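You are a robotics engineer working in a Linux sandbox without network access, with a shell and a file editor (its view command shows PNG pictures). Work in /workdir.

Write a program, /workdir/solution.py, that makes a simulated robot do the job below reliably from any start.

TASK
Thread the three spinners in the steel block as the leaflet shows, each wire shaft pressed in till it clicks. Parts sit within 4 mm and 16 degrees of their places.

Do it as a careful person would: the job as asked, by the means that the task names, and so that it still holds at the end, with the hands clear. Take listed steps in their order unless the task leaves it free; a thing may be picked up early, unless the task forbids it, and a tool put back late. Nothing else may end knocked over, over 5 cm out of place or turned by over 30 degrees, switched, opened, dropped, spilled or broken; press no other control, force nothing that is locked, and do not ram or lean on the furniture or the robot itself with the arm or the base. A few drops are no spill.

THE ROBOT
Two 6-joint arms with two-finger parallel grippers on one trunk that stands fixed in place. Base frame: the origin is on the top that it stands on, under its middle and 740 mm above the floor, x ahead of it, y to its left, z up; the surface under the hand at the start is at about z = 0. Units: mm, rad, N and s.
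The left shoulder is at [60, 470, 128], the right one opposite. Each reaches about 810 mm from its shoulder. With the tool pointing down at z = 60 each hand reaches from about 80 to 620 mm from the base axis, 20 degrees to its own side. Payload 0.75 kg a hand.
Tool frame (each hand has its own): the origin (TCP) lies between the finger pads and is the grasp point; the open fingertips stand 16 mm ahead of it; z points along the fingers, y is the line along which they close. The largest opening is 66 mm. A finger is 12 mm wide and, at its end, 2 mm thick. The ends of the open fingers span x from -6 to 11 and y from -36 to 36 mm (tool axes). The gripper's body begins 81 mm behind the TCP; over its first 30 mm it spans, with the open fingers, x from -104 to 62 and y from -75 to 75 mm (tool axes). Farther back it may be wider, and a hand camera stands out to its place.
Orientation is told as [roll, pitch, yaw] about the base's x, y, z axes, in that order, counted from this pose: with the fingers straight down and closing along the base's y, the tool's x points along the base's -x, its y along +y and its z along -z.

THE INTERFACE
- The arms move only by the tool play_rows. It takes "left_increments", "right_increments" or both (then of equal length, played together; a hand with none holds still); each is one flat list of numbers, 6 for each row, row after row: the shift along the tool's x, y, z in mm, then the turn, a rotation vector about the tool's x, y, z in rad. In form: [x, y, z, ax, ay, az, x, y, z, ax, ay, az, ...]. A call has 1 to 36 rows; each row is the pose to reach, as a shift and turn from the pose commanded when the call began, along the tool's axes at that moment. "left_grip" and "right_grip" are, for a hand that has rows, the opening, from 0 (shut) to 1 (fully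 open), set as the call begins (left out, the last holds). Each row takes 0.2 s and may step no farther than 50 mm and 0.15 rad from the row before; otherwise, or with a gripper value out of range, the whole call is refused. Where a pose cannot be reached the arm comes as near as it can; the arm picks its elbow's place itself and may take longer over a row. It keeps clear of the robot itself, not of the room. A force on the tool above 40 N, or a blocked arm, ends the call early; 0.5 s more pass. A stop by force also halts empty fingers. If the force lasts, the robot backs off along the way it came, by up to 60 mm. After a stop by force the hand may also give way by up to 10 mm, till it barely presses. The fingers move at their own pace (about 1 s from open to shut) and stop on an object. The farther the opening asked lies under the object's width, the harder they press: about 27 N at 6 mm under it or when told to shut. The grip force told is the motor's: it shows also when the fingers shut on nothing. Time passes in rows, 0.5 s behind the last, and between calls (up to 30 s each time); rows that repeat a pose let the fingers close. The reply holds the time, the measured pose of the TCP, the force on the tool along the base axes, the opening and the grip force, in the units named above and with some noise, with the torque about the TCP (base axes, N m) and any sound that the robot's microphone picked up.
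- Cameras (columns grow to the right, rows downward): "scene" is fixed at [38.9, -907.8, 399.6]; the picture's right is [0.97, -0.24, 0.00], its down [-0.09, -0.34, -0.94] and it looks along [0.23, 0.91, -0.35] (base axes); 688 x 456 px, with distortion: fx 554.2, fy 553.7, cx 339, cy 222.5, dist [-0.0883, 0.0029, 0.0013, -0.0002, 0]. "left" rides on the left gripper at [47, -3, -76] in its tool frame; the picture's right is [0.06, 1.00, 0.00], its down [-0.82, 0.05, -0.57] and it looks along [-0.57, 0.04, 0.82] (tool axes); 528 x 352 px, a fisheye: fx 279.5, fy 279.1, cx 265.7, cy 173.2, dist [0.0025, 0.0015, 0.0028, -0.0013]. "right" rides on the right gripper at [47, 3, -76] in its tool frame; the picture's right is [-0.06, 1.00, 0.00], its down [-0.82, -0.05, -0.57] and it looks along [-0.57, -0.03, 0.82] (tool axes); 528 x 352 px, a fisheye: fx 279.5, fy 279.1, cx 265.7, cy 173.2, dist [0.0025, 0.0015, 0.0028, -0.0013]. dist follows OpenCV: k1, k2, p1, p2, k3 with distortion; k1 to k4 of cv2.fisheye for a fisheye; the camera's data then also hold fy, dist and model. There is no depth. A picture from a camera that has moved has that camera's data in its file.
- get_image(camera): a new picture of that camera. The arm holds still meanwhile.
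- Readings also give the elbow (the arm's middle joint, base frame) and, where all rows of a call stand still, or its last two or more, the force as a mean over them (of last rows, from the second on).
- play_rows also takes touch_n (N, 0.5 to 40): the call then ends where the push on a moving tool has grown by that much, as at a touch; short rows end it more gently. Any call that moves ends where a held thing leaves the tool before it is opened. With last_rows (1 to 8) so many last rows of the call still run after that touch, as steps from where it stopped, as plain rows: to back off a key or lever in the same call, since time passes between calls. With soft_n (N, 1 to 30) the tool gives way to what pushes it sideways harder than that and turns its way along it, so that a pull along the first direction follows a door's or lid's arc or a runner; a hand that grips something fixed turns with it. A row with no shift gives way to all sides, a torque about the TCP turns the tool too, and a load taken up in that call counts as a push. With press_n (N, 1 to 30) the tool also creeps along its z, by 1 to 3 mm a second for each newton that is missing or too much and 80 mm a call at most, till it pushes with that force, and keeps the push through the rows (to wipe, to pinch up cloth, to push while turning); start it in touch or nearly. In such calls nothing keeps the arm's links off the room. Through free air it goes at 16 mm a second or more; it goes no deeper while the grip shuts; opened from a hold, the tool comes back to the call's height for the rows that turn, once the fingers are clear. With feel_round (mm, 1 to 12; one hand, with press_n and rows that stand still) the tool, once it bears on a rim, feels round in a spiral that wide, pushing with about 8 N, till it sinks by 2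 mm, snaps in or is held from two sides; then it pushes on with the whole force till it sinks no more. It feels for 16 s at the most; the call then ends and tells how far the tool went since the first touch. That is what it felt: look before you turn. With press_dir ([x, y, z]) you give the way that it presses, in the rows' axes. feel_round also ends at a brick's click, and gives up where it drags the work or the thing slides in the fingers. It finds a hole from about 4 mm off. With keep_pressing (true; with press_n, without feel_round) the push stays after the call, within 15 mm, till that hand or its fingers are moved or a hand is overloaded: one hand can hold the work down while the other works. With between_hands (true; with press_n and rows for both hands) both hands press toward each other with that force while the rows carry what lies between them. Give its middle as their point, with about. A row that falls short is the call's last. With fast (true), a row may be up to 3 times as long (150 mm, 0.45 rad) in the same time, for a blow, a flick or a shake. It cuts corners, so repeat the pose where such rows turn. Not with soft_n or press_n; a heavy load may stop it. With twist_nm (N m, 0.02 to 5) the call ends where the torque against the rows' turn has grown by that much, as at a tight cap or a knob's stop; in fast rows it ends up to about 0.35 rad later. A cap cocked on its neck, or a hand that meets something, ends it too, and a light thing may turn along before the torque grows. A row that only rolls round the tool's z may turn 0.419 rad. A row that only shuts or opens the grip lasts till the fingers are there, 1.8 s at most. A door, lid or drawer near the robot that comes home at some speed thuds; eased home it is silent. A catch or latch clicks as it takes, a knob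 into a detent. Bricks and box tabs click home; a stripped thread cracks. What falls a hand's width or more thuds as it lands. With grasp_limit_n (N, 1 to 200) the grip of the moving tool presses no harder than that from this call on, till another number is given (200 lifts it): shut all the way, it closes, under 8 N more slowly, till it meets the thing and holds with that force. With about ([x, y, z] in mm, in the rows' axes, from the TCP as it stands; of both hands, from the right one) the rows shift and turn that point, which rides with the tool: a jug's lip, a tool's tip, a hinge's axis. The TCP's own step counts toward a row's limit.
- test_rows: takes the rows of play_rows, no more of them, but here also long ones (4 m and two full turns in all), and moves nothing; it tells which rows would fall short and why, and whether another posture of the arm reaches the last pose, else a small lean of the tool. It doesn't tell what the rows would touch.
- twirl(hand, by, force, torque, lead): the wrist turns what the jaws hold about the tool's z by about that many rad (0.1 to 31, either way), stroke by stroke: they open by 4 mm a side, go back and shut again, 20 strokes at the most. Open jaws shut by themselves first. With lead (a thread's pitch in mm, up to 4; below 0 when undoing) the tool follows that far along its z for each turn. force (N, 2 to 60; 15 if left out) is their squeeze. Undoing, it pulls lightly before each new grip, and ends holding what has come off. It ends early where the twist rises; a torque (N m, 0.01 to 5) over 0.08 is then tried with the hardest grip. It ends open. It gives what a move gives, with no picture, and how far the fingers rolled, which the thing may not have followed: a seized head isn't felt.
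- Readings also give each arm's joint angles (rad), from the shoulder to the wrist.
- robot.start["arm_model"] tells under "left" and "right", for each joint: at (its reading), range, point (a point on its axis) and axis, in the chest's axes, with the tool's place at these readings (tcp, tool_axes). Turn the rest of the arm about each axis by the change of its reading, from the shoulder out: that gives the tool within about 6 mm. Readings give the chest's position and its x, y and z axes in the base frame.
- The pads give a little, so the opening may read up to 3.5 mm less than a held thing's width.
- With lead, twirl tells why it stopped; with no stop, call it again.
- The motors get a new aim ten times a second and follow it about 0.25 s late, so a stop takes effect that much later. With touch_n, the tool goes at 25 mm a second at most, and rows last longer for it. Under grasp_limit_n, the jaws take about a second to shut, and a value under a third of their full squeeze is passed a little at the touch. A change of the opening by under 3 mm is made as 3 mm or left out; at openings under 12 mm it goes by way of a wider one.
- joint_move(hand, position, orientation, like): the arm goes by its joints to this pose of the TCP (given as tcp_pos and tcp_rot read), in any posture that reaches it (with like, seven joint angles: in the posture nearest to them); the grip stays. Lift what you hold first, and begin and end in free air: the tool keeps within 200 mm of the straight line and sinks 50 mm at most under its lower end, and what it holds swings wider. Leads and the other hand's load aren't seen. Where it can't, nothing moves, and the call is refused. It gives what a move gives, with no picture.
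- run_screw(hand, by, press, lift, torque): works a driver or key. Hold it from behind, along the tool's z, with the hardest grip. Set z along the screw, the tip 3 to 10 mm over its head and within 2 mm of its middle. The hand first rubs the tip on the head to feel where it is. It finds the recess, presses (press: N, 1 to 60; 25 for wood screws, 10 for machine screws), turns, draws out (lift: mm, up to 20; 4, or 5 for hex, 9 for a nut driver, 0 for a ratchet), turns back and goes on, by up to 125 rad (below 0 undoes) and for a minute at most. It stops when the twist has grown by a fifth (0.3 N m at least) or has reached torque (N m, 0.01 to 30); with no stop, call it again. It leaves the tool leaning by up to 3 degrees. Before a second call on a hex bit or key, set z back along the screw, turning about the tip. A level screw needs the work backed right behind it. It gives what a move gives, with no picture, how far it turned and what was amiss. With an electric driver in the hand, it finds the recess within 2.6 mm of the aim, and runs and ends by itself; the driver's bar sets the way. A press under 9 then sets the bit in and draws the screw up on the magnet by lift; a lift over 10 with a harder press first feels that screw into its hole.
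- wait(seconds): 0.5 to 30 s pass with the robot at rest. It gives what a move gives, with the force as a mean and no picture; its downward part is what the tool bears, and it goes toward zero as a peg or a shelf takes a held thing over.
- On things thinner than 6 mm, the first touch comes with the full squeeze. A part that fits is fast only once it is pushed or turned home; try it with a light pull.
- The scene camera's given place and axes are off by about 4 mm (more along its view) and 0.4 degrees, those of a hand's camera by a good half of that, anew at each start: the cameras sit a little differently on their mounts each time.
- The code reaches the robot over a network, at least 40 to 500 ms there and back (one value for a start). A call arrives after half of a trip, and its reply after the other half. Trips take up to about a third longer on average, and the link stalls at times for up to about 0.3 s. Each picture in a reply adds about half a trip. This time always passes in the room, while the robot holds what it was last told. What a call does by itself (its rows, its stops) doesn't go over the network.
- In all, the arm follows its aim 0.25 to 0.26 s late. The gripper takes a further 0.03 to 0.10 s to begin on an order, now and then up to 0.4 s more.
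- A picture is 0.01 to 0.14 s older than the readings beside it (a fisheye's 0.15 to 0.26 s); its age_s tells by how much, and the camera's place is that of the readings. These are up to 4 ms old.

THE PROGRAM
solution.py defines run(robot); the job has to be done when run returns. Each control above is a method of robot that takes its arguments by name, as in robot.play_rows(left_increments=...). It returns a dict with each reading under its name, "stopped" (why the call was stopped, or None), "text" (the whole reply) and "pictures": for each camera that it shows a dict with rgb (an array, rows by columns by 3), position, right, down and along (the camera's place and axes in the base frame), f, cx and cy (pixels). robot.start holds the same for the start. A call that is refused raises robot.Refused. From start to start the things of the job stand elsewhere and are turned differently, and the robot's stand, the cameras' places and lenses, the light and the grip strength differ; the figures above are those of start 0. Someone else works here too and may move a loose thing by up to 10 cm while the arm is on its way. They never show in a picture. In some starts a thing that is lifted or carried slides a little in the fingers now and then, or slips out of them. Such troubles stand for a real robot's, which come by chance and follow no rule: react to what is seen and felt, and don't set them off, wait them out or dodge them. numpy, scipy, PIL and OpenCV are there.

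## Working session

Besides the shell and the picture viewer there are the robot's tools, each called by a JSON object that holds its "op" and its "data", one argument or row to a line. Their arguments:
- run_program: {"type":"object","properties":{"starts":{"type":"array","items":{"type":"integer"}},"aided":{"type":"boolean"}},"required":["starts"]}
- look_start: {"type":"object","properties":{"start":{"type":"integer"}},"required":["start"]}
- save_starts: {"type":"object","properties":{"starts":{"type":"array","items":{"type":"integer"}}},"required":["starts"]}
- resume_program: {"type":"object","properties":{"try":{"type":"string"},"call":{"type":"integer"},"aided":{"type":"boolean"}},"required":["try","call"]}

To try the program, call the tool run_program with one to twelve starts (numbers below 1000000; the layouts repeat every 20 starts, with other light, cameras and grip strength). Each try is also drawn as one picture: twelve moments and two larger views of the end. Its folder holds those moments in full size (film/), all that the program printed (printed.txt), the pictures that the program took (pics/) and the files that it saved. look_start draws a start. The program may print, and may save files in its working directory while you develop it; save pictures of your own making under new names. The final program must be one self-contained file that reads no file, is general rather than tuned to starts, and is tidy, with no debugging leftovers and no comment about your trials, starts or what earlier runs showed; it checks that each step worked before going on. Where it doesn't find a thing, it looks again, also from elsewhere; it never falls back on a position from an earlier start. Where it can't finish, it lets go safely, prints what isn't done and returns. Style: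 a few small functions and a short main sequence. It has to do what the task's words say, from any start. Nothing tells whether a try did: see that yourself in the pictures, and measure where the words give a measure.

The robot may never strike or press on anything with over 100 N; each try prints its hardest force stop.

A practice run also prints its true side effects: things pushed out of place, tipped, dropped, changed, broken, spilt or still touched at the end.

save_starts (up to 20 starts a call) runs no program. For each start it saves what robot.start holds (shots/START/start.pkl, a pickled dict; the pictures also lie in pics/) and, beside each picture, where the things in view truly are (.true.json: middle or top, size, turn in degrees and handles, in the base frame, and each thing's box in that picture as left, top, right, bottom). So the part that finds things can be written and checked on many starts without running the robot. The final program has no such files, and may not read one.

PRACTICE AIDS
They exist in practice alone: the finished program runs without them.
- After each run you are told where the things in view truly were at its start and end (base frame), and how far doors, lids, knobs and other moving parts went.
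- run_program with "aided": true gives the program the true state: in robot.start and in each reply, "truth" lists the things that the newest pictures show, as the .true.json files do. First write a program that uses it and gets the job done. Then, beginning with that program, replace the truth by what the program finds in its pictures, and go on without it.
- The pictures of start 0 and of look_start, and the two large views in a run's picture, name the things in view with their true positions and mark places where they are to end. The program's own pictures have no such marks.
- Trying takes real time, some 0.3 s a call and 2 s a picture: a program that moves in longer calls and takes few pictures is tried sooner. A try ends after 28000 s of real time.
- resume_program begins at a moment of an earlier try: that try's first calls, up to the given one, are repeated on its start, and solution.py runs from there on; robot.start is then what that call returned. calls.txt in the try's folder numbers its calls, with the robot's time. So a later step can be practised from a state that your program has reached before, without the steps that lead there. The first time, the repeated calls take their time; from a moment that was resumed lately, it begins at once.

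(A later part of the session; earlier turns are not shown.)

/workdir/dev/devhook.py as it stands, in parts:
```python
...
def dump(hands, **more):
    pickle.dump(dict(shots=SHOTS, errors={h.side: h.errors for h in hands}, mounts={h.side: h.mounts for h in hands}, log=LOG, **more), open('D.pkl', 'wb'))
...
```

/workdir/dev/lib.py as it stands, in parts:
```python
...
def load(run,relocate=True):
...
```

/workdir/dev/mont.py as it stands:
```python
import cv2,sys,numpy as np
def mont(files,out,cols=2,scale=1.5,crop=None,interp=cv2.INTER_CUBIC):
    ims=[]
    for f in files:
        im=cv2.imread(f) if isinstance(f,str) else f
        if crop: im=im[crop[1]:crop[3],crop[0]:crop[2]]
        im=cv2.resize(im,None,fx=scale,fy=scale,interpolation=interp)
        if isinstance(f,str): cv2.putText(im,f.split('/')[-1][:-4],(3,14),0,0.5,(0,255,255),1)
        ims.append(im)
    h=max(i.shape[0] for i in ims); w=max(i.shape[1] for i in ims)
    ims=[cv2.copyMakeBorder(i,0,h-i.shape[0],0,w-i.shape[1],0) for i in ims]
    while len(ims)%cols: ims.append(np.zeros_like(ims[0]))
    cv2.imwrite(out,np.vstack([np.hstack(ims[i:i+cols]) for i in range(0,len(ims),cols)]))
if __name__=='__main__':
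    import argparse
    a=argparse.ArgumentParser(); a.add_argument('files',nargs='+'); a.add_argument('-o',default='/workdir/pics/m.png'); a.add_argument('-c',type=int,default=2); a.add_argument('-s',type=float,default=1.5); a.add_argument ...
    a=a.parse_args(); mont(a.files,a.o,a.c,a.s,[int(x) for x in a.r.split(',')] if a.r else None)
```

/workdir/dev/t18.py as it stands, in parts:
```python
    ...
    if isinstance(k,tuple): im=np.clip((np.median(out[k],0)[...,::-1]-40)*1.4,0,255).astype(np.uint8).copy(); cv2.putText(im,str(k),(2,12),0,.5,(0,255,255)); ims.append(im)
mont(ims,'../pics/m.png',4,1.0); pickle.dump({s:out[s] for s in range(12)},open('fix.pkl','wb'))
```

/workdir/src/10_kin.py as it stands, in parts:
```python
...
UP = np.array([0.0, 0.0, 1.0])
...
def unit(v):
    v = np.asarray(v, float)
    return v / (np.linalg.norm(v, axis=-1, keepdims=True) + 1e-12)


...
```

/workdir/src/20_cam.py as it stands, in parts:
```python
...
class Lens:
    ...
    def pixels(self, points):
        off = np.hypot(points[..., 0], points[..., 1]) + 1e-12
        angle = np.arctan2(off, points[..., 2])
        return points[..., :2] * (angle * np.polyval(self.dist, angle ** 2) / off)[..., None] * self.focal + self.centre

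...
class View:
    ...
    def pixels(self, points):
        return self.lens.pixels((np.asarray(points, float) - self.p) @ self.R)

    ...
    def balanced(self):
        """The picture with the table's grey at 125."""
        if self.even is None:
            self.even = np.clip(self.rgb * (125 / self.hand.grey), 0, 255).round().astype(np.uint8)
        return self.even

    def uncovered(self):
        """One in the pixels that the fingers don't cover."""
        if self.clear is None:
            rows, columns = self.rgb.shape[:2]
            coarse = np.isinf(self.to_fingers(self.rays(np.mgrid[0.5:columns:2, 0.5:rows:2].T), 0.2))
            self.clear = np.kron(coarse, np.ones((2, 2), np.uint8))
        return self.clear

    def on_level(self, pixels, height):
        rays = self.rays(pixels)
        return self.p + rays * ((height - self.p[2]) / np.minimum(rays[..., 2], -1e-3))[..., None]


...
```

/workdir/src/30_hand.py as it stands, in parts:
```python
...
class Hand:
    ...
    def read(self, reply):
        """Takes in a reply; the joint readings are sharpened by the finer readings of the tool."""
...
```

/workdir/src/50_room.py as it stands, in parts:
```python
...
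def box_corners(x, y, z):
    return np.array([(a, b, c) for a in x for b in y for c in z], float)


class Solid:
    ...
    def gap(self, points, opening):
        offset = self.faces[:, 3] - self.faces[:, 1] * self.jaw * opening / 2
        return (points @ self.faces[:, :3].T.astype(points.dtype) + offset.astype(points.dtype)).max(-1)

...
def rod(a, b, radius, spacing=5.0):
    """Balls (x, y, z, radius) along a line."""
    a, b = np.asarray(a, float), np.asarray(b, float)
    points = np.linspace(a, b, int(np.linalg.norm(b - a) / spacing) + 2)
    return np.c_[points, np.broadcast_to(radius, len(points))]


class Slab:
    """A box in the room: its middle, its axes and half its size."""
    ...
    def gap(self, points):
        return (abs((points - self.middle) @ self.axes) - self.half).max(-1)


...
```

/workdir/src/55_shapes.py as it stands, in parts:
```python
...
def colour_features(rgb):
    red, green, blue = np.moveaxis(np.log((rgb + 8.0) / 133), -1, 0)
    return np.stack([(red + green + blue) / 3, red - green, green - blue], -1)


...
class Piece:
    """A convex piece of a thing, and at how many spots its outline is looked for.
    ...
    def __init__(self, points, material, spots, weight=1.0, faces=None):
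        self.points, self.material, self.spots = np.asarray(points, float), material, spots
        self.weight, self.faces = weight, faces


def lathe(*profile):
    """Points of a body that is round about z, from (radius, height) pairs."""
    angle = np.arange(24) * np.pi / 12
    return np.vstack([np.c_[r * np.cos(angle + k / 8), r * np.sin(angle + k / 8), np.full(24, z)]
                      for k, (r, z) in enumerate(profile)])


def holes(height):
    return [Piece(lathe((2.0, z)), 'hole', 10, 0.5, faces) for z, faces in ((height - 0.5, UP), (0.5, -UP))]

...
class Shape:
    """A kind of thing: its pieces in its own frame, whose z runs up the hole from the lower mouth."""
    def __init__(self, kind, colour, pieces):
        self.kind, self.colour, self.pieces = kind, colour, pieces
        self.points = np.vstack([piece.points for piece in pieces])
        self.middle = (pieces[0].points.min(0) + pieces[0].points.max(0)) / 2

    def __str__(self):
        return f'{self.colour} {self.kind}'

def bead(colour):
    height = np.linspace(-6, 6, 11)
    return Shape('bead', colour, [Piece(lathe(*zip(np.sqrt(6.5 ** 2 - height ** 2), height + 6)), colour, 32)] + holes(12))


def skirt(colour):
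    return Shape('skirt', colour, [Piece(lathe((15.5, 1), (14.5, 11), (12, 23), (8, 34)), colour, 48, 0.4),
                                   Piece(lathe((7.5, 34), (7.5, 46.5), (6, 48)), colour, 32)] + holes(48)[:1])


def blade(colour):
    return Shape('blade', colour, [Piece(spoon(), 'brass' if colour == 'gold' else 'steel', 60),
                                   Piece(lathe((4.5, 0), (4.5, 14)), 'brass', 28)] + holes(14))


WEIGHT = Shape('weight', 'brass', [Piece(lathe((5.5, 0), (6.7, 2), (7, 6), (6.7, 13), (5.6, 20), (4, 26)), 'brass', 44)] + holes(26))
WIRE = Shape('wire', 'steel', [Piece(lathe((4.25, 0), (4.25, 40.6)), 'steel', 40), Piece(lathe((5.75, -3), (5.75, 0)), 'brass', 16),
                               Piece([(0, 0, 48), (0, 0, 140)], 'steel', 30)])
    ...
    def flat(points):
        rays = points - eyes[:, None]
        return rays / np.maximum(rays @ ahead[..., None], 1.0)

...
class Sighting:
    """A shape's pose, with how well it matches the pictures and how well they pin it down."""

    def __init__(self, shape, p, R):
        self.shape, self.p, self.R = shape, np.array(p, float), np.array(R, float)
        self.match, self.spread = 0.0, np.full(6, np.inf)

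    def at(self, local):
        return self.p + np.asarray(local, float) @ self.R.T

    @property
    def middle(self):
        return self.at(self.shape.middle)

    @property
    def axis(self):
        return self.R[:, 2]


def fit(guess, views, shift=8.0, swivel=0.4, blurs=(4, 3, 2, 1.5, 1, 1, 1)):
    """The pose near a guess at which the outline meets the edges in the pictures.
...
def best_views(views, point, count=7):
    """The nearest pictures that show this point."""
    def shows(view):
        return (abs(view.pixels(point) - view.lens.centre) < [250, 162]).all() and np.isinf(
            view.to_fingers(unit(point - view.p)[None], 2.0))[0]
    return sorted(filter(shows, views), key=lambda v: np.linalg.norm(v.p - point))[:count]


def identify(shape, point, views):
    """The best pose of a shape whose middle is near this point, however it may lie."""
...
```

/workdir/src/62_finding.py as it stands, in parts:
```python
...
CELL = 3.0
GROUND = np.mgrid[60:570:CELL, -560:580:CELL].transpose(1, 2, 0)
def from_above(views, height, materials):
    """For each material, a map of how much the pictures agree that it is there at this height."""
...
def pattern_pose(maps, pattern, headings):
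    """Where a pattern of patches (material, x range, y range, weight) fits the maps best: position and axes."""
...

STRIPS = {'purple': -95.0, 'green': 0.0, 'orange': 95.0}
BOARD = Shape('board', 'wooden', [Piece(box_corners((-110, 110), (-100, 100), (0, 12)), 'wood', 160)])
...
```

View /workdir/pics/m.png

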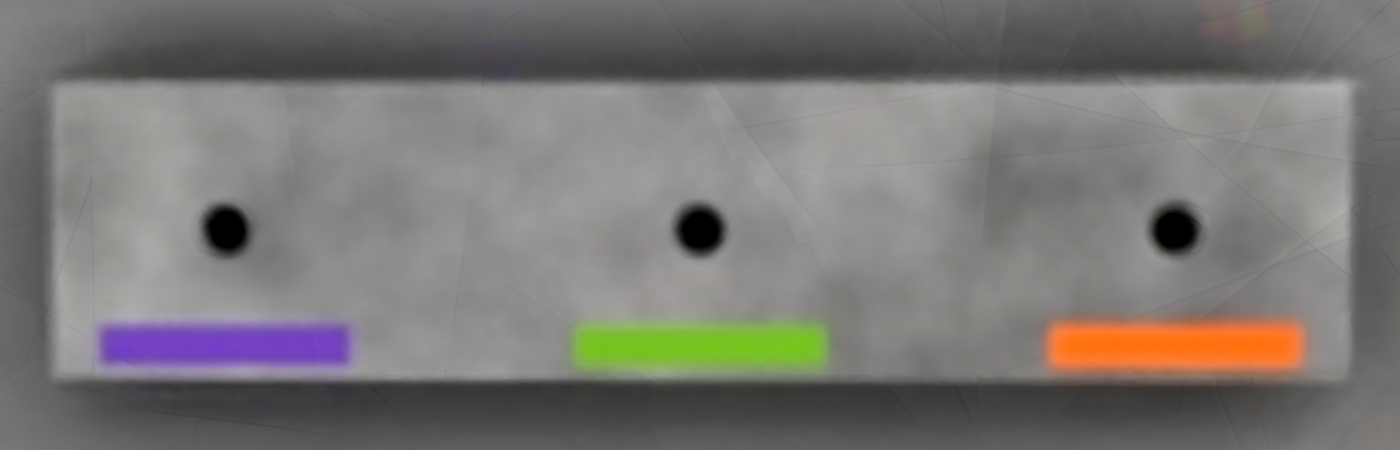

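```bash
cd /workdir/dev && cat > t19.py <<'E'
from lib import *
def mk(L=25,y0=-27,y1=-19,r=4.8,bw=.15):
    return Shape('block','steel',[Piece(box_corners((-130,130),(-30,30),(0,22)),'steel',60,bw)]+[Piece(flat((x-L,x+L),(y0,y1),22),c,40,1,UP) for c,x in STRIPS.items()]+[Piece(lathe((r,22))+[x,0,0],'hole',16,1,UP) for x in STRIPS.values()])
LABEL=Shape('label','white',[Piece(flat((-6,6),(-45,45),0),'white',60)])
FX=pickle.load(open('fix.pkl','rb'))
BEADS=[('black',-18,46),('red',-18,0),('yellow',-18,-46),('red',-70,69),('purple',-70,23),('white',-70,-23),('white',-70,-69)]
for s in range(12):
    V,H,D=load('026_start%d'%s)
    pattern = [(colour, (x - 25 - rim, x + 25 + rim), (-27 - rim, -19 + rim), weight) for colour, x in STRIPS.items() for rim, weight in ((0, 1.0), (9, -1.0))]
    g=Sighting(mk(),*pattern_pose(from_above(V,22.,list(STRIPS)),pattern,np.arange(0,360,4)))
    f=fit(g,best_views(V,g.middle,12),swivel=(0.01,0.01,0.05)); P=[f.at([x,0,0]) for x in (-95,0,95)]; M=[f.match]
    L,Rr=[Sighting(BOARD,*x) for x in FX[s][:2]]
    def fi(sh,p,R=np.eye(3)):
        r=fit(Sighting(sh,p,R),best_views(V,p,8),swivel=0.01); M.append(r.match); return r.p
    for b in (L,Rr): P.append(fi(LABEL,b.at([-101,0,12]),b.R)-[0,0,12])
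    for c,x,y in BEADS: P.append(fi(bead(c),Rr.at([x,y,20]))-[0,0,20])
    for y in (-62,0,62): P.append(fi(WIRE,L.at([85,y,32]))-[0,0,32])
    P=np.array(P); A=np.c_[P[:,:2]-[300,0],np.ones(len(P))]; c=np.linalg.lstsq(A[:12],P[:12,2],rcond=None)[0]
    print(s,np.degrees(c[:2]),'%.1f'%c[2],np.degrees(f.axis[:2]),(P[:,2]-A@c).round(1),'b',[(b.p[2]-np.r_[b.p[:2]-[300,0],1]@c).round(1).item() for b in (L,Rr)]); print('      ',np.array(M),((P[-3:]-L.p)@L.R)[:,:2].round(1).ravel())
E
python3 t19.py
```

```text
0 [ 0.14 -0.18] 2.5 [-0.37  1.52] [-0.4 -0.2  0.   0.6 -0.6 -0.2  0.1 -0.8 -0.1 -0.5  1.3  0.9 -3.8 -2.4 -2.4] b [3.1, 1.0]
       [ 0.66  0.75  0.68  0.71  0.6   0.29  0.63  0.76  0.49  0.51  0.36  0.39  0.4 ] [ 84.7 -61.7  84.7   0.   84.6  62.3]
1 [ 0.16 -0.25] 2.9 [ 1.14  0.89] [-0.6 -0.5 -0.4  1.  -1.6  0.3  0.3 -0.1 -0.7 -0.6  1.4  1.5 -3.  -3.2 -3.2] b [2.3, 1.2]
       [ 0.66  0.69  0.61  0.73  0.65  0.39  0.68  0.8   0.49  0.5   0.38  0.37  0.36] [ 84.7 -61.6  84.8   0.7  84.8  63. ]
2 [-0.17 -0.09] 0.6 [ 0.58  1.41] [-0.5 -0.2  0.   0.6 -1.2  0.   0.1 -0.6  0.  -0.8  1.2  1.4 -3.8 -3.2 -2.7] b [1.5, 1.1]
       [ 0.67  0.75  0.59  0.72  0.62  0.37  0.55  0.68  0.47  0.48  0.45  0.46  0.42] [ 85.7 -61.8  85.5   0.   85.2  62.4]
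3 [-0.35 -0.1 ] 0.5 [ 1.27 -1.19] [-0.  -0.4 -0.9  0.7 -1.1  0.4  0.1 -0.4 -0.1 -0.4  1.   1.1 -2.1 -3.5 -3.1] b [1.9, 1.5]
       [ 0.71  0.76  0.73  0.77  0.72  0.44  0.74  0.83  0.62  0.62  0.44  0.46  0.38] [ 85.4 -61.3  85.4   0.1  85.1  62.5]
4 [ 0.07 -0.07] 0.5 [-1.15 -1.16] [-0.3 -0.3 -0.3  0.6 -1.8  0.5  0.4 -0.6 -0.1 -0.4  1.   1.4 -3.1 -3.6 -3.5] b [1.8, 1.3]
       [ 0.7   0.72  0.67  0.74  0.69  0.42  0.69  0.77  0.52  0.51  0.35  0.41  0.32] [ 84.8 -62.4  84.6  -0.3  85.   62.2]
5 [ 0.03 -0.08] -0.2 [-0.53 -1.54] [-0.3 -0.4 -0.4  1.  -0.7 -0.1 -0.2 -0.7 -0.5 -0.4  1.3  1.4 -3.9 -3.5 -3.7] b [2.4, 1.2]
       [ 0.7   0.43  0.64  0.77  0.7   0.41  0.62  0.71  0.54  0.59  0.44  0.5   0.45] [ 85.7 -61.5  85.2   0.7  85.1  63.1]
6 [ 0.24  0.04] 1.4 [-0.28 -1.2 ] [-0.3 -0.3 -0.2  0.6 -0.7  0.1  0.1  0.2 -0.6 -1.1  0.9  1.2 -8.8 -6.6 -4.6] b [2.6, 1.3]
       [ 0.64  0.65  0.54  0.77  0.71  0.42  0.7   0.7   0.48  0.52  0.32  0.32  0.23] [ 85.3 -62.8  85.3  -0.5  84.9  61.8]
7 [-0.43 -0.08] -0.1 [ 0.78 -1.74] [ 0.  -0.2 -0.5  0.4 -0.4  0.3  0.1 -0.4 -0.1 -0.5  0.6  0.6 -8.9 -5.7 -3.8] b [2.1, 1.2]
       [ 0.65  0.68  0.74  0.79  0.76  0.53  0.75  0.86  0.67  0.63  0.29  0.29  0.27] [ 85.3 -63.8  84.5  -0.2  84.6  62. ]
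8 [ 0.12 -0.17] 0.7 [-0.4   1.12] [-0.4 -0.3 -0.2  0.9 -1.9  0.1  0.2 -0.9 -0.2 -0.8  1.2  2.3 -3.1 -4.3 -3.8] b [3.3, 1.5]
       [ 0.74  0.76  0.76  0.71  0.71  0.52  0.62  0.72  0.52  0.49  0.5   0.46  0.47] [ 84.8 -61.5  85.    0.3  85.2  62.6]
9 [-0.38 -0.29] -0.8 [-0.44 -1.78] [ 0.1 -0.4 -1.   1.2 -1.2 -0.2 -0.1  0.5 -0.5 -0.9  1.   1.4 -1.6 -1.8 -2. ] b [3.6, 1.0]
       [ 0.71  0.75  0.77  0.75  0.67  0.37  0.72  0.83  0.56  0.5   0.37  0.44  0.4 ] [ 85.3 -62.1  85.4   0.3  85.3  62.2]
10 [-0.73 -0.13] -1.5 [-2.55  1.09] [-0.1 -0.1 -0.1  0.5 -1.3  0.1  0.3 -0.3 -0.7 -0.7  0.9  1.4 -6.1 -2.7 -1.6] b [3.4, 1.9]
       [ 0.66  0.66  0.7   0.78  0.66  0.37  0.69  0.79  0.55  0.51  0.35  0.26  0.27] [ 85.7 -63.4  86.2  -1.3  85.1  61.7]
11 [ 0.17 -0.01] 0.8 [ 0.28 -1.63] [-0.5 -0.9 -1.4  1.2 -0.4  0.2  0.1 -0.7  0.4 -0.4  1.   1.4 -2.8 -2.8 -2.9] b [3.9, 0.6]
       [ 0.7   0.75  0.72  0.71  0.63  0.34  0.7   0.78  0.54  0.53  0.39  0.37  0.39] [ 85.2 -61.9  85.3  -0.1  85.2  62.1]
```

```bash
cd /workdir/dev && cat > t20.py <<'E'
from lib import *
ims=[]
for s in map(int,sys.argv[1:]):
    V,H,D=load('026_start%d'%s); t=time.time()
    mats=['brass','purple','green','orange','red','yellow','white','black']
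    M=[from_above(V,h,mats) for h in (8,20,30)]; print(time.time()-t)
    m={k:np.max([cv2.GaussianBlur(x[k],(0,0),1.0) for x in M],0) for k in mats}
    a=np.dstack([m['white'],m['black'],m['brass']]); b=np.dstack([m['purple'],m['green']+m['yellow'],m['orange']+m['red']+m['yellow']])
    for x in (a,b):
        im=cv2.resize(np.clip(x*300,0,255).astype(np.uint8)[::-1,::-1],None,fx=2,fy=2,interpolation=0)
        for T in D['truth']:
            u=((577-T['centre'][1])/1.5,(567-T['centre'][0])/1.5)
            if x is a and any(k in T['name'] for k in ('blade','weight','bod')): cv2.putText(im,T['name'][:1],(int(u[0])+10,int(u[1])),0,.45,(255,255,255))
        ims.append(im)
print({T['name'] for T in D['truth']})
mont(ims,'../pics/m.png',2,1.0)
E
python3 t20.py 0 6 10
```

```text
0.776526689529419
0.6907622814178467
0.6741974353790283
{'brass bullet weight', 'spinner blade', 'spinner skirt', 'steel threading block', 'spinner bead'}
```

View /workdir/pics/m.png

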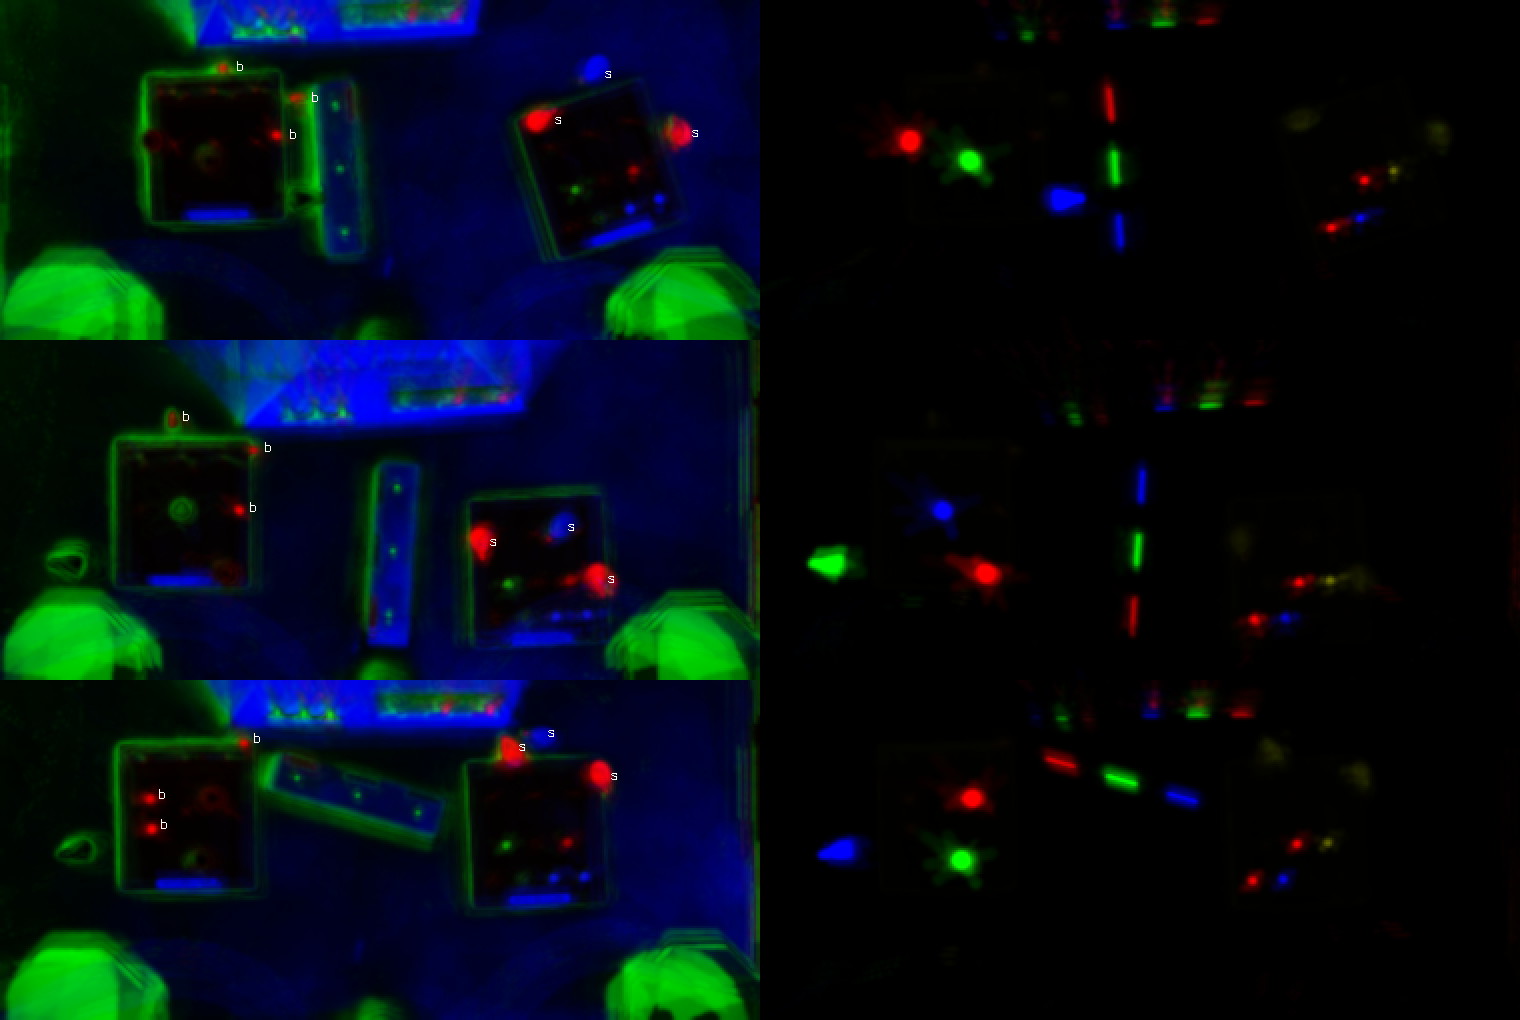

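```bash
cd /workdir && python3 - <<'E'
p='src/55_shapes.py'; s=open(p).read()
s=s.replace('''        self.middle = (pieces[0].points.min(0) + pieces[0].points.max(0)) / 2

''','''        self.middle = (pieces[0].points.min(0) + pieces[0].points.max(0)) / 2
        self.balls = np.vstack([piece.skin() for piece in pieces if piece.faces is None])

''')
s=s.replace('''        self.weight, self.faces = weight, faces

''','''        self.weight, self.faces = weight, faces

    def skin(self):
        """Small balls all over its surface."""
        if len(self.points) == 2:
            return rod(*self.points, 1.0, 3.0)
        corners = self.points[ConvexHull(self.points, qhull_options='QJ').simplices]
        points = np.linspace(corners, np.roll(corners, 1, 1), 12).reshape(-1, 3)
        points = points[np.unique(points // 4.5, axis=0, return_index=True)[1]]
        return np.c_[points, np.full(len(points), 0.5)]

''')
s=s.replace('''    @property
    def middle(self):''','''    @property
    def balls(self):
        return np.c_[self.at(self.shape.balls[:, :3]), self.shape.balls[:, 3]]

    @property
    def middle(self):''')
open(p,'w').write(s)
p='src/62_finding.py'; s=open(p).read()
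s=s[:s.index('STRIPS = ')]+'''STATIONS = {'purple': -95.0, 'green': 0.0, 'orange': 95.0}
BLOCK_TOP, BOARD_TOP, RACK_TOP = 22.0, 12.0, 26.0
BLOCK = Shape('block', 'steel', [Piece(box_corners((-130, 130), (-30, 30), (0, BLOCK_TOP)), 'steel', 60, 0.15)]
              + [Piece(flat((x - 25, x + 25), (-27, -19), BLOCK_TOP + 0.4), c, 40, faces=UP) for c, x in STATIONS.items()]
              + [Piece(lathe((4.8, BLOCK_TOP)) + [x, 0, 0], 'hole', 16, faces=UP) for x in STATIONS.values()])
BOARD = Shape('board', 'wooden', [Piece(box_corners((-110, 110), (-100, 100), (0, BOARD_TOP)), 'wood', 120, 0.3),
                                  Piece(flat((-107, -95), (-45, 45), BOARD_TOP), 'white', 60, faces=UP)])
# x, y and top of the pegs on the left and on the right board, and the places in the rack.
PEGS = {-1: [(x, y, top) for x, top in ((5, 54), (-70, 30)) for y in (-62, 0, 62)],
        1: [(55, y, 60) for y in (-62, 0, 62)] + [(-18, y, 30) for y in (-46, 0, 46)] + [(-70, y, 30) for y in (-69, -23, 23, 69)]}
RACK = [(85.0, y, RACK_TOP + 3) for y in (-62, 0, 62)]


def find_board(views, wood, side):
    own = {'wood': wood * (GROUND[..., 1] * side < 0)}
    pattern = [('wood', (-110, 110), (-100, 100), 2.4), ('wood', (-122, 122), (-112, 112), -2.0)]
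    guess = Sighting(BOARD, *pattern_pose(own, pattern, np.arange(-44, 45, 4)))
    return fit(guess, best_views(views, guess.middle, 12), swivel=(1e-3, 1e-3, 0.05))


def find_block(views):
    pattern = [(colour, (x - 25 - rim, x + 25 + rim), (-27 - rim, -19 + rim), weight)
               for colour, x in STATIONS.items() for rim, weight in ((0, 1.0), (9, -1.0))]
    guess = Sighting(BLOCK, *pattern_pose(from_above(views, BLOCK_TOP, list(STATIONS)), pattern, np.arange(0, 360, 4)))
    return fit(guess, best_views(views, guess.middle, 12), swivel=(1e-3, 1e-3, 0.05))


def find_leaflet(spots):
    """The slab that the leaflet on its stand fills, from the spots of the calibration that lie on it."""
    spots = spots[(spots[:, 0] > 400) & (spots[:, 2] > 20) & (abs(spots[:, 1]) < 400)]
    rows = np.c_[spots[:, 1:], np.ones(len(spots))]
    plane = least_squares(lambda c: rows @ c - spots[:, 0], [0, 0.57, 480], loss='cauchy').x
    back = unit([1, -plane[0], -plane[1]])
    along = unit(np.cross(UP, back))
    on_it = spots[abs(rows @ plane - spots[:, 0]) < 3]
    y = np.percentile(on_it[:, 1], [0.5, 99.5]).mean()
    return Slab(np.array([plane[0] * y + plane[2], y, 0]) + 100 * back, np.c_[back, along, np.cross(back, along)], (103, 228, 330))


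def blobs(maps, radius, count):
    """The middles of the strongest round patches of this radius, in maps of one material at several heights."""
    strength = np.array([cv2.GaussianBlur(m, (0, 0), radius / CELL / 1.6) - cv2.GaussianBlur(m, (0, 0), radius / CELL * 1.3)
                         for m in maps.values()])
    best, height = strength.max(0), np.array(list(maps))[strength.argmax(0)]
    peaks = (best == ndimage.maximum_filter(best, int(radius / CELL) * 2 + 1)) & (best > 0.02)
    return np.c_[GROUND[peaks], height[peaks]][np.argsort(-best[peaks])][:count]


def find_parts(views, shapes, free):
    """The best sightings of these shapes (one for each entry), at points that the function free lets through."""
    materials = sorted({shape.pieces[0].material for shape in shapes} - {'steel'} | {'white'})
    maps, found = {h: from_above(views, h, materials) for h in (8.0, 19.0, 28.0, 40.0)}, []
    for shape in sorted(set(shapes), key=lambda s: (-len(s.balls), s.colour)):
        material = shape.pieces[0].material.replace('steel', 'white')
        points = blobs({h: m[material] for h, m in maps.items()}, np.ptp(shape.pieces[0].points[:, 1]) / 2, 60)
        points = [p for p in points if free(p) and all(np.linalg.norm(f.balls[:, :3] - p, axis=1).min() > 8 for f in found)]
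        tried = [identify(shape, p, best_views(views, p)) for p in points[:shapes.count(shape) + 2] if best_views(views, p)]
        own = []
        for seen in sorted(tried, key=lambda s: -s.match):
            if seen.match > 0.18 and all(np.linalg.norm(seen.middle - f.middle) > 10 for f in found + own):
                own.append(seen)
        found += own[:shapes.count(shape)]
        print(shape, [round(s.match, 2).item() for s in tried])
    return found
'''
open(p,'w').write(s)
E
cat > src/58_recipe.py <<'E'


# ---------------------------------------------------------------- the leaflet's recipe

SKIRTS = {colour: skirt(colour) for colour in ('purple', 'green', 'orange')}
BEADS = {colour: bead(colour) for colour in ('white', 'yellow', 'black', 'purple', 'red')}
GOLD, SILVER = blade('gold'), blade('silver')
# The leaflet's steps in their order: what goes on the wire at each label.
STEPS = [{'purple': WIRE, 'green': WIRE, 'orange': WIRE},
         SKIRTS,
         {'purple': WEIGHT, 'green': WEIGHT, 'orange': WEIGHT},
         {'purple': BEADS['white'], 'green': BEADS['yellow'], 'orange': BEADS['black']},
         {'purple': BEADS['purple'], 'green': GOLD, 'orange': GOLD},
         {'purple': SILVER, 'green': BEADS['red'], 'orange': BEADS['white']},
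         {'purple': BEADS['red']}]
# The way the blades point, from the direction purple to orange.
BLADE_HEADING = np.radians(-21.0)
E
cd dev && cat > t21.py <<'E'
from lib import *
out={}
KIND={'brass bullet weight':'weight','spinner blade':'blade','spinner skirt':'skirt','spinner bead':'bead'}
for s in map(int,sys.argv[1:]):
    V,H,D=load('026_start%d'%s); t=time.time(); wood=from_above(V,12.,['wood'])['wood']
    B=[find_board(V,wood,-1),find_board(V,wood,1),find_block(V)]; L=find_leaflet(D['spots'])
    W=[fit(Sighting(WIRE,B[0].at(p),np.eye(3)),best_views(V,B[0].at(p)+50*UP,8),swivel=0.03,shift=3) for p in RACK]
    wb=np.vstack([w.balls[:,:3] for w in W])
    free=lambda p: L.gap(p)>3 and np.linalg.norm(wb-p,axis=1).min()>8
    import builtins; lines=[]; print=lambda *a:lines.append(a)
    F=find_parts(V,[x for st in STEPS[1:] for x in st.values()],free); print=builtins.print
    print(s,'%.0fs'%(time.time()-t),len(F),[b.p[2].round(1).item() for b in B],[w.p[2].round(1).item() for w in W],L.middle-100*L.axes[:,0],*['%s%s'%(str(a)[:2],str(b).replace('0.','.').replace(',','')) for a,b in lines])
    for T in D['truth']:
        if T['name'] in KIND:
            d,f=min([(np.linalg.norm(f.middle[:2]-T['centre'][:2]),f) for f in F if f.shape.kind==KIND[T['name']]],key=lambda x:x[0]); tilt=np.degrees(np.arccos(f.axis[2]))
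            if d>16 or (f.shape.kind!='bead' and abs(tilt-T.get('tilt',0))>10): print('   BAD',f.shape,'%.0f'%d,'%.0f'%tilt,T.get('tilt'),'%.2f'%f.match)
    out[s]=[(str(f.shape),f.p,f.R) for f in B+W+F]; pickle.dump(out[s],open('found%d.pkl'%s,'wb'))
E
(python3 t21.py 0 1 2 3 4 5 > /tmp/a & python3 t21.py 6 7 8 9 10 11 > /tmp/b; wait; cat /tmp/a /tmp/b)
```

```text
green skirt [0.66, 0.37]
orange skirt [0.65, 0.46, 0.28]
purple skirt [0.63, 0.39, 0.44]
gold blade [0.48, 0.45, 0.16, 0.19]
silver blade [0.19, 0.32, 0.31]
brass weight [0.65, 0.52, 0.43, 0.32, 0.28]
black bead [0.72, 0.39, 0.34]
purple bead [0.77, 0.38, 0.39]
red bead [0.59, 0.64, 0.63, 0.27]
white bead [0.52, 0.5, 0.52, 0.43]
yellow bead [0.31]
0 7s 16 [2.4, 2.5, 2.3] [31.3, 31.6, 31.4] [ 505.56   72.55    0.  ]
   BAD gold blade 105 46 120 0.48
   BAD purple bead 48 84 0 0.77
green skirt [0.62, 0.39]
orange skirt [0.64, 0.38, 0.28]
purple skirt [0.7, 0.4, 0.45]
gold blade [0.45, 0.48, 0.24, 0.3]
silver blade [0.34, 0.4, 0.3]
brass weight [0.72, 0.73, 0.71, 0.32, 0.24]
black bead [0.73, 0.82, 0.8]
purple bead [0.81, 0.43, 0.4]
red bead [0.68, 0.65, 0.1, 0.1]
white bead [0.51, 0.49, 0.44, 0.49]
yellow bead [0.4, 0.08]
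1 7s 16 [2.9, 3.0, 2.6] [31.4, 31.1, 30.7] [509.09 -85.99   0.  ]
   BAD gold blade 86 60 60 0.48
   BAD red bead 45 3 0 0.65
green skirt [0.7, 0.39]
orange skirt [0.71, 0.42, 0.29]
purple skirt [0.76, 0.48, 0.39]
gold blade [0.5, 0.42, 0.33, 0.31]
silver blade [0.37, 0.4, 0.41]
brass weight [0.68, 0.67, 0.74, 0.46, 0.23]
black bead [0.72, 0.82, 0.8]
purple bead [0.67, 0.41, 0.48]
red bead [0.61, 0.55, 0.18, 0.63]
white bead [0.48, 0.45, 0.54, 0.5]
yellow bead [0.37, 0.33]
2 8s 16 [0.9, 0.8, 0.4] [28.2, 28.7, 29.4] [ 467.48   31.03    0.  ]
   BAD white bead 46 25 0 0.50
   BAD gold blade 66 60 60 0.42
   BAD red bead 48 5 0 0.63
green skirt [0.58, 0.43]
orange skirt [0.7, 0.45, 0.24]
purple skirt [0.7, 0.42, 0.45]
gold blade [0.53, 0.55, 0.22, 0.21]
silver blade [0.49, 0.38, 0.39]
brass weight [0.63, 0.71, 0.52, 0.38, 0.37]
black bead [0.78, 0.85, 0.86]
purple bead [0.83, 0.44, 0.43]
red bead [0.72, 0.74]
white bead [0.63, 0.65, 0.6, 0.57]
yellow bead [0.44, 0.09]
3 8s 16 [1.0, 0.5, 0.3] [30.0, 27.9, 28.2] [515.76 -83.78   0.  ]
   BAD red bead 46 3 0 0.72
green skirt [0.65, 0.42]
orange skirt [0.72, 0.44, 0.28]
purple skirt [0.64, 0.39, 0.43]
gold blade [0.47, 0.49, 0.23, 0.16]
silver blade [0.39, 0.29, 0.38]
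brass weight [0.73, 0.59, 0.47, 0.5, 0.41]
black bead [0.75, 0.86, 0.84]
purple bead [0.77, 0.44, 0.49]
red bead [0.7, 0.69, 0.68, 0.17]
white bead [0.54, 0.45, 0.51, 0.37]
yellow bead [0.43, 0.09]
4 8s 16 [0.7, -0.0, 0.4] [29.9, 28.8, 28.9] [481.47 -45.3    0.  ]
   BAD white bead 43 5 0 0.54
   BAD gold blade 84 61 30 0.49
   BAD brass weight 166 1 90 0.59
   BAD red bead 49 3 0 0.70
green skirt [0.73, 0.53, 0.36]
orange skirt [0.72, 0.48, 0.27]
purple skirt [0.65, 0.4, 0.41]
gold blade [0.53, 0.49, 0.18, 0.19]
silver blade [0.37, 0.4, 0.31]
brass weight [0.69, 0.54, 0.48, 0.39, 0.27]
black bead [0.76, 0.79, 0.81]
purple bead [0.71, 0.45, 0.46]
red bead [0.7, 0.62, 0.53, 0.61]
white bead [0.59, 0.55, 0.46, 0.27]
yellow bead [0.42]
5 9s 16 [0.5, -0.4, -0.6] [27.6, 27.9, 27.6] [ 458.79   79.1     0.  ]
   BAD gold blade 93 45 60 0.53
   BAD red bead 48 2 0 0.70
green skirt [0.63, 0.41]
orange skirt [0.61, 0.34, 0.26]
purple skirt [0.6, 0.36, 0.41]
gold blade [0.6, 0.53, 0.16, 0.14]
silver blade [0.5, 0.19, 0.43]
brass weight [0.58, 0.5, 0.45, 0.27, 0.37]
black bead [0.77, 0.82, 0.84]
purple bead [0.67, 0.4, 0.44]
red bead [0.72, 0.71, 0.68, 0.7]
white bead [0.53, 0.49, 0.52, 0.36]
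yellow bead [0.21, 0.46]
6 8s 16 [2.3, -0.0, 1.0] [26.3, 27.8, 29.5] [ 443.41    9.84    0.  ]
   BAD brass weight 131 1 90 0.50
   BAD yellow bead 25 19 0 0.21
   BAD red bead 47 3 0 0.72
green skirt [0.6, 0.41]
orange skirt [0.65, 0.42, 0.28]
purple skirt [0.58, 0.36, 0.47]
gold blade [0.59, 0.52, 0.17, 0.26]
silver blade [0.29, 0.39, 0.36]
brass weight [0.55, 0.64, 0.4, 0.29, 0.45]
black bead [0.78, 0.8, 0.85]
purple bead [0.86, 0.4, 0.39]
red bead [0.76, 0.76, 0.12, 0.14]
white bead [0.67, 0.64, 0.47, 0.52]
yellow bead [0.53]
7 8s 16 [0.0, 0.2, -0.3] [22.1, 25.2, 26.8] [ 511.93   20.38    0.  ]
   BAD gold blade 105 44 45 0.52
   BAD brass weight 230 2 90 0.55
   BAD red bead 42 4 0 0.76
green skirt [0.72, 0.43]
orange skirt [0.73, 0.51, 0.33]
purple skirt [0.71, 0.44, 0.42]
gold blade [0.51, 0.59, 0.28, 0.25]
silver blade [0.36, 0.41, 0.41]
brass weight [0.66, 0.53, 0.53, 0.39, 0.38]
black bead [0.7, 0.84, 0.8]
purple bead [0.72, 0.46, 0.45]
red bead [0.71, 0.62, 0.23, 0.33]
white bead [0.54, 0.5, 0.6, 0.38]
yellow bead [0.49, 0.08]
8 8s 15 [1.3, 0.5, 0.4] [29.6, 28.0, 28.2] [466.96  -0.67   0.  ]
   BAD brass weight 122 1 0 0.66
   BAD white bead 45 12 0 0.54
   BAD gold blade 74 61 45 0.59
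   BAD red bead 45 2 0 0.71
   BAD brass weight 2 101 90 0.53
   BAD red bead 47 2 0 0.71
green skirt [0.65, 0.4]
orange skirt [0.74, 0.49, 0.28]
purple skirt [0.65, 0.45, 0.48]
gold blade [0.47, 0.48, 0.21, 0.28]
silver blade [0.52, 0.36, 0.38]
brass weight [0.7, 0.65, 0.43, 0.42, 0.21]
black bead [0.86, 0.75, 0.83]
purple bead [0.83, 0.48, 0.5]
red bead [0.71, 0.68, 0.13, 0.12]
white bead [0.58, 0.52, 0.55, 0.52]
yellow bead [0.37, 0.17]
9 8s 16 [-0.5, -0.3, -1.2] [27.8, 27.4, 26.8] [ 506.24   17.53    0.  ]
   BAD white bead 48 13 0 0.58
   BAD red bead 43 3 0 0.68
green skirt [0.64, 0.38]
orange skirt [0.52, 0.43, 0.28]
purple skirt [0.61, 0.39, 0.45]
gold blade [0.49, 0.52, 0.18, 0.2]
silver blade [0.23, 0.43, 0.37]
brass weight [0.59, 0.5, 0.51, 0.36, 0.3]
black bead [0.78, 0.82, 0.82]
purple bead [0.79, 0.41, 0.39]
red bead [0.69, 0.66, 0.1, 0.11]
white bead [0.53, 0.56, 0.44, 0.45]
yellow bead [0.38]
10 9s 16 [-1.2, -1.4, -2.5] [22.9, 25.0, 25.6] [ 500.45   21.84    0.  ]
   BAD gold blade 45 62 120 0.52
   BAD red bead 48 2 0 0.66
green skirt [0.59, 0.44]
orange skirt [0.7, 0.42, 0.31]
purple skirt [0.59, 0.37, 0.43]
gold blade [0.53, 0.51, 0.31, 0.24]
silver blade [0.45, 0.35, 0.37]
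brass weight [0.73, 0.73, 0.57, 0.33, 0.29]
black bead [0.71, 0.83, 0.83]
purple bead [0.78, 0.45, 0.44]
red bead [0.7, 0.64]
white bead [0.55, 0.55, 0.5, 0.51]
yellow bead [0.35, 0.13]
11 8s 16 [1.8, 0.0, -0.2] [30.3, 30.3, 30.1] [475.61 -15.44   0.  ]
   BAD orange skirt 17 105 102 0.70
   BAD red bead 50 6 0 0.64
```

```bash
cd /workdir/dev && cat t14.py | head -40 && python3 -c "
import pickle; I=pickle.load(open('inst.pkl','rb')); print(type(I),len(I)); print(I[0] if isinstance(I,list) else list(I.items())[0])" 2>&1 | cut -c1-600
```

```text
from lib import *
out=[]
for s in range(12):
    V,H,D=load('026_start%d'%s); t0=time.time(); E=[]
    for t in D['truth']:
        X=np.array(t['centre']); k=t['name'].split()[-1]
        if k not in ('bead','skirt','blade','weight') or abs(X[1])>500 or X[0]>520 or X[0]<100: continue
        vs=best_views(V,X); col=np.median([cv2.getRectSubPix(v.balanced(),(3,3),tuple(v.pixels(X+[0,0,-2]))).reshape(-1,3) for v in vs],(0,1))
        if k=='bead': C=[bead(c) for c in ('red','white','black','yellow','purple')]
        elif k=='skirt': C=[skirt(max(('purple','green','orange'),key=lambda c:belief(col,c)))]
        elif k=='blade': C=[blade('gold' if col[0]>1.25*col[2] else 'silver')]
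        else: C=[WEIGHT]
        f=max((identify(c,X+np.random.normal(size=3)*[1,1,1],vs) for c in C),key=lambda f:f.match)
        out.append((s,k,f.shape.colour,f.p,f.R,f.match,t)); 
        if k!='blade': E.append(f.at([0,0,{'bead':6,'skirt':24,'weight':13}[k]])-X)
        tilt=np.degrees(np.arccos(f.axis[2]))
        if k!='bead' and abs(tilt-t['tilt'])>5 or f.match<.2: print('   ',s,f.shape,X,'tilt %.0f/%d match %.2f'%(tilt,t['tilt'],f.match))
    print(s,'%.1fs'%(time.time()-t0),np.median(E,0),np.std(E,0))
pickle.dump(out,open('inst.pkl','wb'))
for k in sorted({(o[1],o[2]) for o in out}): m=[o[5] for o in out if o[1:3]==k]; print(k,len(m),np.percentile(m,[0,10,50,100]))
print([ (o[0],o[6]['tilt']) for o in out if o[1]!='bead' and o[6]['tilt'] not in (0,45,90,102)])
<class 'list'> 188
(0, 'skirt', 'purple', array([268.38362884, 138.13429266,  15.80631155]), array([[-0.17578632,  0.98249205,  0.06171336],
       [-0.37356926, -0.0085755 , -0.92756265],
       [-0.91079371, -0.18610704,  0.36853628]]), np.float64(0.6278512293581912), {'name': 'spinner skirt', 'centre': [263.0, 113.0, 23.0], 'size': [32.0, 32.0, 48.0], 'yaw': -125.0, 'tilt': 71, 'foot_top_z': [-4.0, 49.0]})
```

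```bash
cd /workdir/dev && cat > t22.py <<'E'
from lib import *
I=pickle.load(open('inst.pkl','rb')); S={}
def inside(f,v,k=0,shrink=1.0):
    u=v.pixels(f.at(f.shape.pieces[k].points)); m=np.zeros(v.rgb.shape[:2],np.uint8)
    cv2.fillConvexPoly(m,(cv2.convexHull(u.astype(np.float32))*16).astype(np.int32),1,8,4)
    m=cv2.erode(m,np.ones((3,3),np.uint8))&v.uncovered(); return v.balanced()[m>0]
NOM=[('black',-18,46),('red',-18,0),('yellow',-18,-46),('red',-70,69),('purple',-70,23),('white',-70,-23),('white',-70,-69)]
rng=np.random.default_rng(0)
def add(k,c,n=150):
    if len(c): S.setdefault(k,[]).append(c[rng.integers(len(c),size=n)])
for s in range(12):
    V,H,D=load('026_start%d'%s); F=pickle.load(open('found%d.pkl'%s,'rb')); B=[Sighting(sh,*x[1:]) for sh,x in zip((BOARD,BOARD,BLOCK),F)]
    for c,x,y in NOM:
        p=B[1].at([x,y,20]); vs=best_views(V,p); f=fit(Sighting(BEADS[c],p,np.eye(3)),vs,swivel=.01)
        for v in vs: add(c+' bead',inside(f,v))
    for o in I:
        if o[0]!=s or o[1]=='bead' or o[5]<.35: continue
        f=Sighting(SKIRTS[o[2]] if o[1]=='skirt' else WEIGHT if o[1]=='weight' else GOLD if o[2]=='gold' else SILVER,o[3],o[4])
        for v in best_views(V,f.middle):
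            add(str(f.shape),inside(f,v))
            if o[1]=='skirt': add(o[2]+' collar',inside(f,v,1))
            if o[1]=='blade': add('sleeve',inside(f,v,1))
    for v in V:
        px=rng.integers([528,352],size=(3000,2)); ok=v.uncovered()[px[:,1],px[:,0]]>0; px=px[ok]; col=v.balanced()[px[:,1],px[:,0]]; P=v.on_level(px,0); P2=v.on_level(px,12); P3=v.on_level(px,22)
        on=[(abs((P2-b.p)@b.R)[:,:2]-[110,100]).max(1) for b in B[:2]]; ob=(abs((P3-B[2].p)@B[2].R)[:,:2]-[130,17]).max(1)
        add('wood',col[np.minimum(*on)<-3]); add('block',col[ob<-2]); add('table',col[(np.minimum(*on)>14)&(ob>30)&(abs(P[:,0]-280)<150)&(abs(P[:,1])<480)])
        for b in B[:2]: add('label',col[(abs((P2-b.p)@b.R-[-101,0,0])[:,:2]-[5,44]).max(1)<0],10)
S={k:np.vstack(x) for k,x in S.items()}; pickle.dump(S,open('cols.pkl','wb'))
for k in sorted(S):
    f=colour_features(S[k]*1.); q=np.percentile(f,[16,50,84],axis=0); print('%-14s'%k,len(f),q[1],(q[2]-q[0])/2,np.percentile(f,3,axis=0),np.percentile(f,97,axis=0),np.corrcoef(f.T)[[0,0,1],[1,2,2]])
im=np.full((500,1500,3),40,np.uint8)
for k in S:
    c=S[k][rng.integers(len(S[k]),size=1500)]; f=colour_features(c*1.)
    for j,(a,b) in enumerate(((1,2),(2,0),(1,0))):
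        sc=np.array([230,220,150]); of=np.array([340,90,170])
        x=(f[:,a]*sc[a]*(0.7 if a==2 else 1)+of[a]+500*j).astype(int).clip(0,1499); y=(500-(f[:,b]*sc[b]*(0.75)+of[b])).astype(int).clip(0,499); im[y,x]=np.clip(c[:,::-1]*1.5,0,255)
cv2.imwrite('../pics/m.png',im)
E
python3 t22.py
```

```text
black bead     12150 [-0.82  0.1   0.13] [ 0.31  0.06  0.12] [-1.26  0.01  0.  ] [-0.24  0.22  0.36] [-0.51 -0.45  0.88]
block          40350 [-0.03  0.    0.01] [ 0.37  0.01  0.02] [-0.54 -0.03 -0.04] [ 0.61  0.03  0.04] [ 0.05 -0.1   0.25]
brass weight   36750 [-0.55  0.28  0.69] [ 0.24  0.07  0.18] [-1.06  0.15  0.34] [ 0.05  0.39  1.05] [-0.56 -0.53  0.82]
gold blade     25050 [-0.08  0.23  0.84] [ 0.25  0.05  0.15] [-0.38  0.    0.3 ] [ 0.51  0.27  0.97] [-0.83 -0.67  0.84]
green collar   12300 [-0.42 -0.29  0.86] [ 0.43  0.07  0.21] [-1.47 -0.41  0.33] [ 0.04 -0.09  1.44] [ 0.09 -0.42 -0.67]
green skirt    12300 [-0.86 -0.26  0.9 ] [ 0.34  0.13  0.25] [-1.54 -0.41  0.36] [-0.25  0.05  1.43] [ 0.01 -0.27 -0.7 ]
label          2380 [ 0.38  0.03  0.05] [ 0.2   0.02  0.02] [-0.19 -0.05  0.01] [ 0.64  0.07  0.2 ] [ 0.41 -0.74 -0.53]
orange collar  11250 [-0.48  0.63  0.62] [ 0.4   0.09  0.21] [-1.49  0.44  0.25] [ 0.07  0.88  1.22] [-0.55 -0.33  0.79]
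orange skirt   11250 [-0.9   0.67  0.69] [ 0.32  0.12  0.25] [-1.54  0.35  0.23] [-0.22  0.86  1.29] [-0.44 -0.29  0.8 ]
purple bead    12450 [-0.21  0.29 -0.51] [ 0.25  0.06  0.12] [-0.68  0.03 -0.68] [ 0.22  0.38 -0.04] [-0.72  0.38 -0.77]
purple collar  11850 [-0.3  0.3 -0.6] [ 0.32  0.05  0.11] [-1.08  0.17 -0.78] [ 0.07  0.41 -0.3 ] [-0.26  0.01 -0.75]
purple skirt   11850 [-0.71  0.3  -0.54] [ 0.32  0.07  0.2 ] [-1.32  0.14 -0.76] [-0.13  0.42  0.  ] [-0.19 -0.07 -0.66]
red bead       25200 [-0.48  0.88  0.17] [ 0.28  0.17  0.11] [-0.96  0.49  0.03] [ 0.01  1.13  0.38] [-0.76 -0.62  0.29]
silver blade   8250 [ 0.26  0.02  0.03] [ 0.19  0.01  0.01] [-0.08 -0.03 -0.02] [ 0.66  0.08  0.12] [-0.51 -0.46  0.87]
sleeve         33150 [-0.36  0.22  0.6 ] [ 0.37  0.07  0.24] [-1.04  0.02  0.04] [ 0.42  0.34  1.04] [-0.7  -0.45  0.78]
table          46800 [ 0.01  0.    0.  ] [ 0.14  0.01  0.01] [-0.43 -0.02 -0.04] [ 0.2   0.03  0.03] [-0.26 -0.23  0.37]
white bead     23400 [ 0.43  0.03  0.04] [ 0.16  0.02  0.03] [ 0.03 -0.04 -0.02] [ 0.63  0.08  0.12] [-0.39 -0.35  0.77]
wood           46950 [ 0.09  0.16  0.29] [ 0.22  0.03  0.05] [-0.63  0.03  0.05] [ 0.38  0.25  0.62] [-0.33 -0.31  0.03]
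yellow bead    11850 [-0.02  0.14  0.96] [ 0.25  0.03  0.19] [-0.54  0.07  0.64] [ 0.3   0.21  1.31] [-0.82 -0.74  0.56]
```

```bash
cd /workdir/dev && cat > t23.py <<'E'
from lib import *
S=pickle.load(open('cols.pkl','rb'))
G={'grey':['table','block'],'wood':['wood'],'white':['white bead','silver blade'],'black':['black bead'],'brass':['brass weight','gold blade'],'purple':['purple skirt','purple collar','purple bead'],'green':['green skirt','green collar'],'orange':['orange skirt','orange collar'],'red':['red bead'],'yellow':['yellow bead']}
for k,l in G.items():
    f=np.vstack([colour_features(S[x][np.random.randint(len(S[x]),size=8000)]*1.) for x in l]); w=np.ones(len(f))
    for _ in range(20):
        m=w@f/w.sum(); C=(f-m).T*w@(f-m)/w.sum(); d=((f-m)@np.linalg.inv(C)*(f-m)).sum(1); w=8/(5+d)
    sd=np.sqrt(np.diag(C)); print(k,m,sd,(C/sd/sd[:,None])[[0,0,1],[1,2,2]])
E
python3 t23.py
```

```text
grey [ 0.  0.  0.] [ 0.22  0.01  0.01] [ 0.22  0.07 -0.02]
wood [ 0.1   0.16  0.29] [ 0.17  0.02  0.05] [-0.63 -0.52  0.72]
white [ 0.35  0.03  0.04] [ 0.16  0.02  0.03] [-0.2  -0.19  0.8 ]
black [-0.78  0.1   0.13] [ 0.28  0.05  0.1 ] [-0.54 -0.48  0.9 ]
brass [-0.28  0.25  0.76] [ 0.31  0.06  0.16] [-0.77 -0.1   0.48]
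purple [-0.39  0.3  -0.55] [ 0.3   0.06  0.13] [-0.36 -0.01 -0.65]
green [-0.64 -0.27  0.88] [ 0.37  0.09  0.22] [-0.16 -0.32 -0.62]
orange [-0.68  0.64  0.67] [ 0.37  0.09  0.21] [-0.44 -0.26  0.85]
red [-0.48  0.87  0.17] [ 0.24  0.15  0.09] [-0.74 -0.61  0.24]
yellow [-0.04  0.14  0.96] [ 0.2   0.03  0.17] [-0.84 -0.72  0.62]
```

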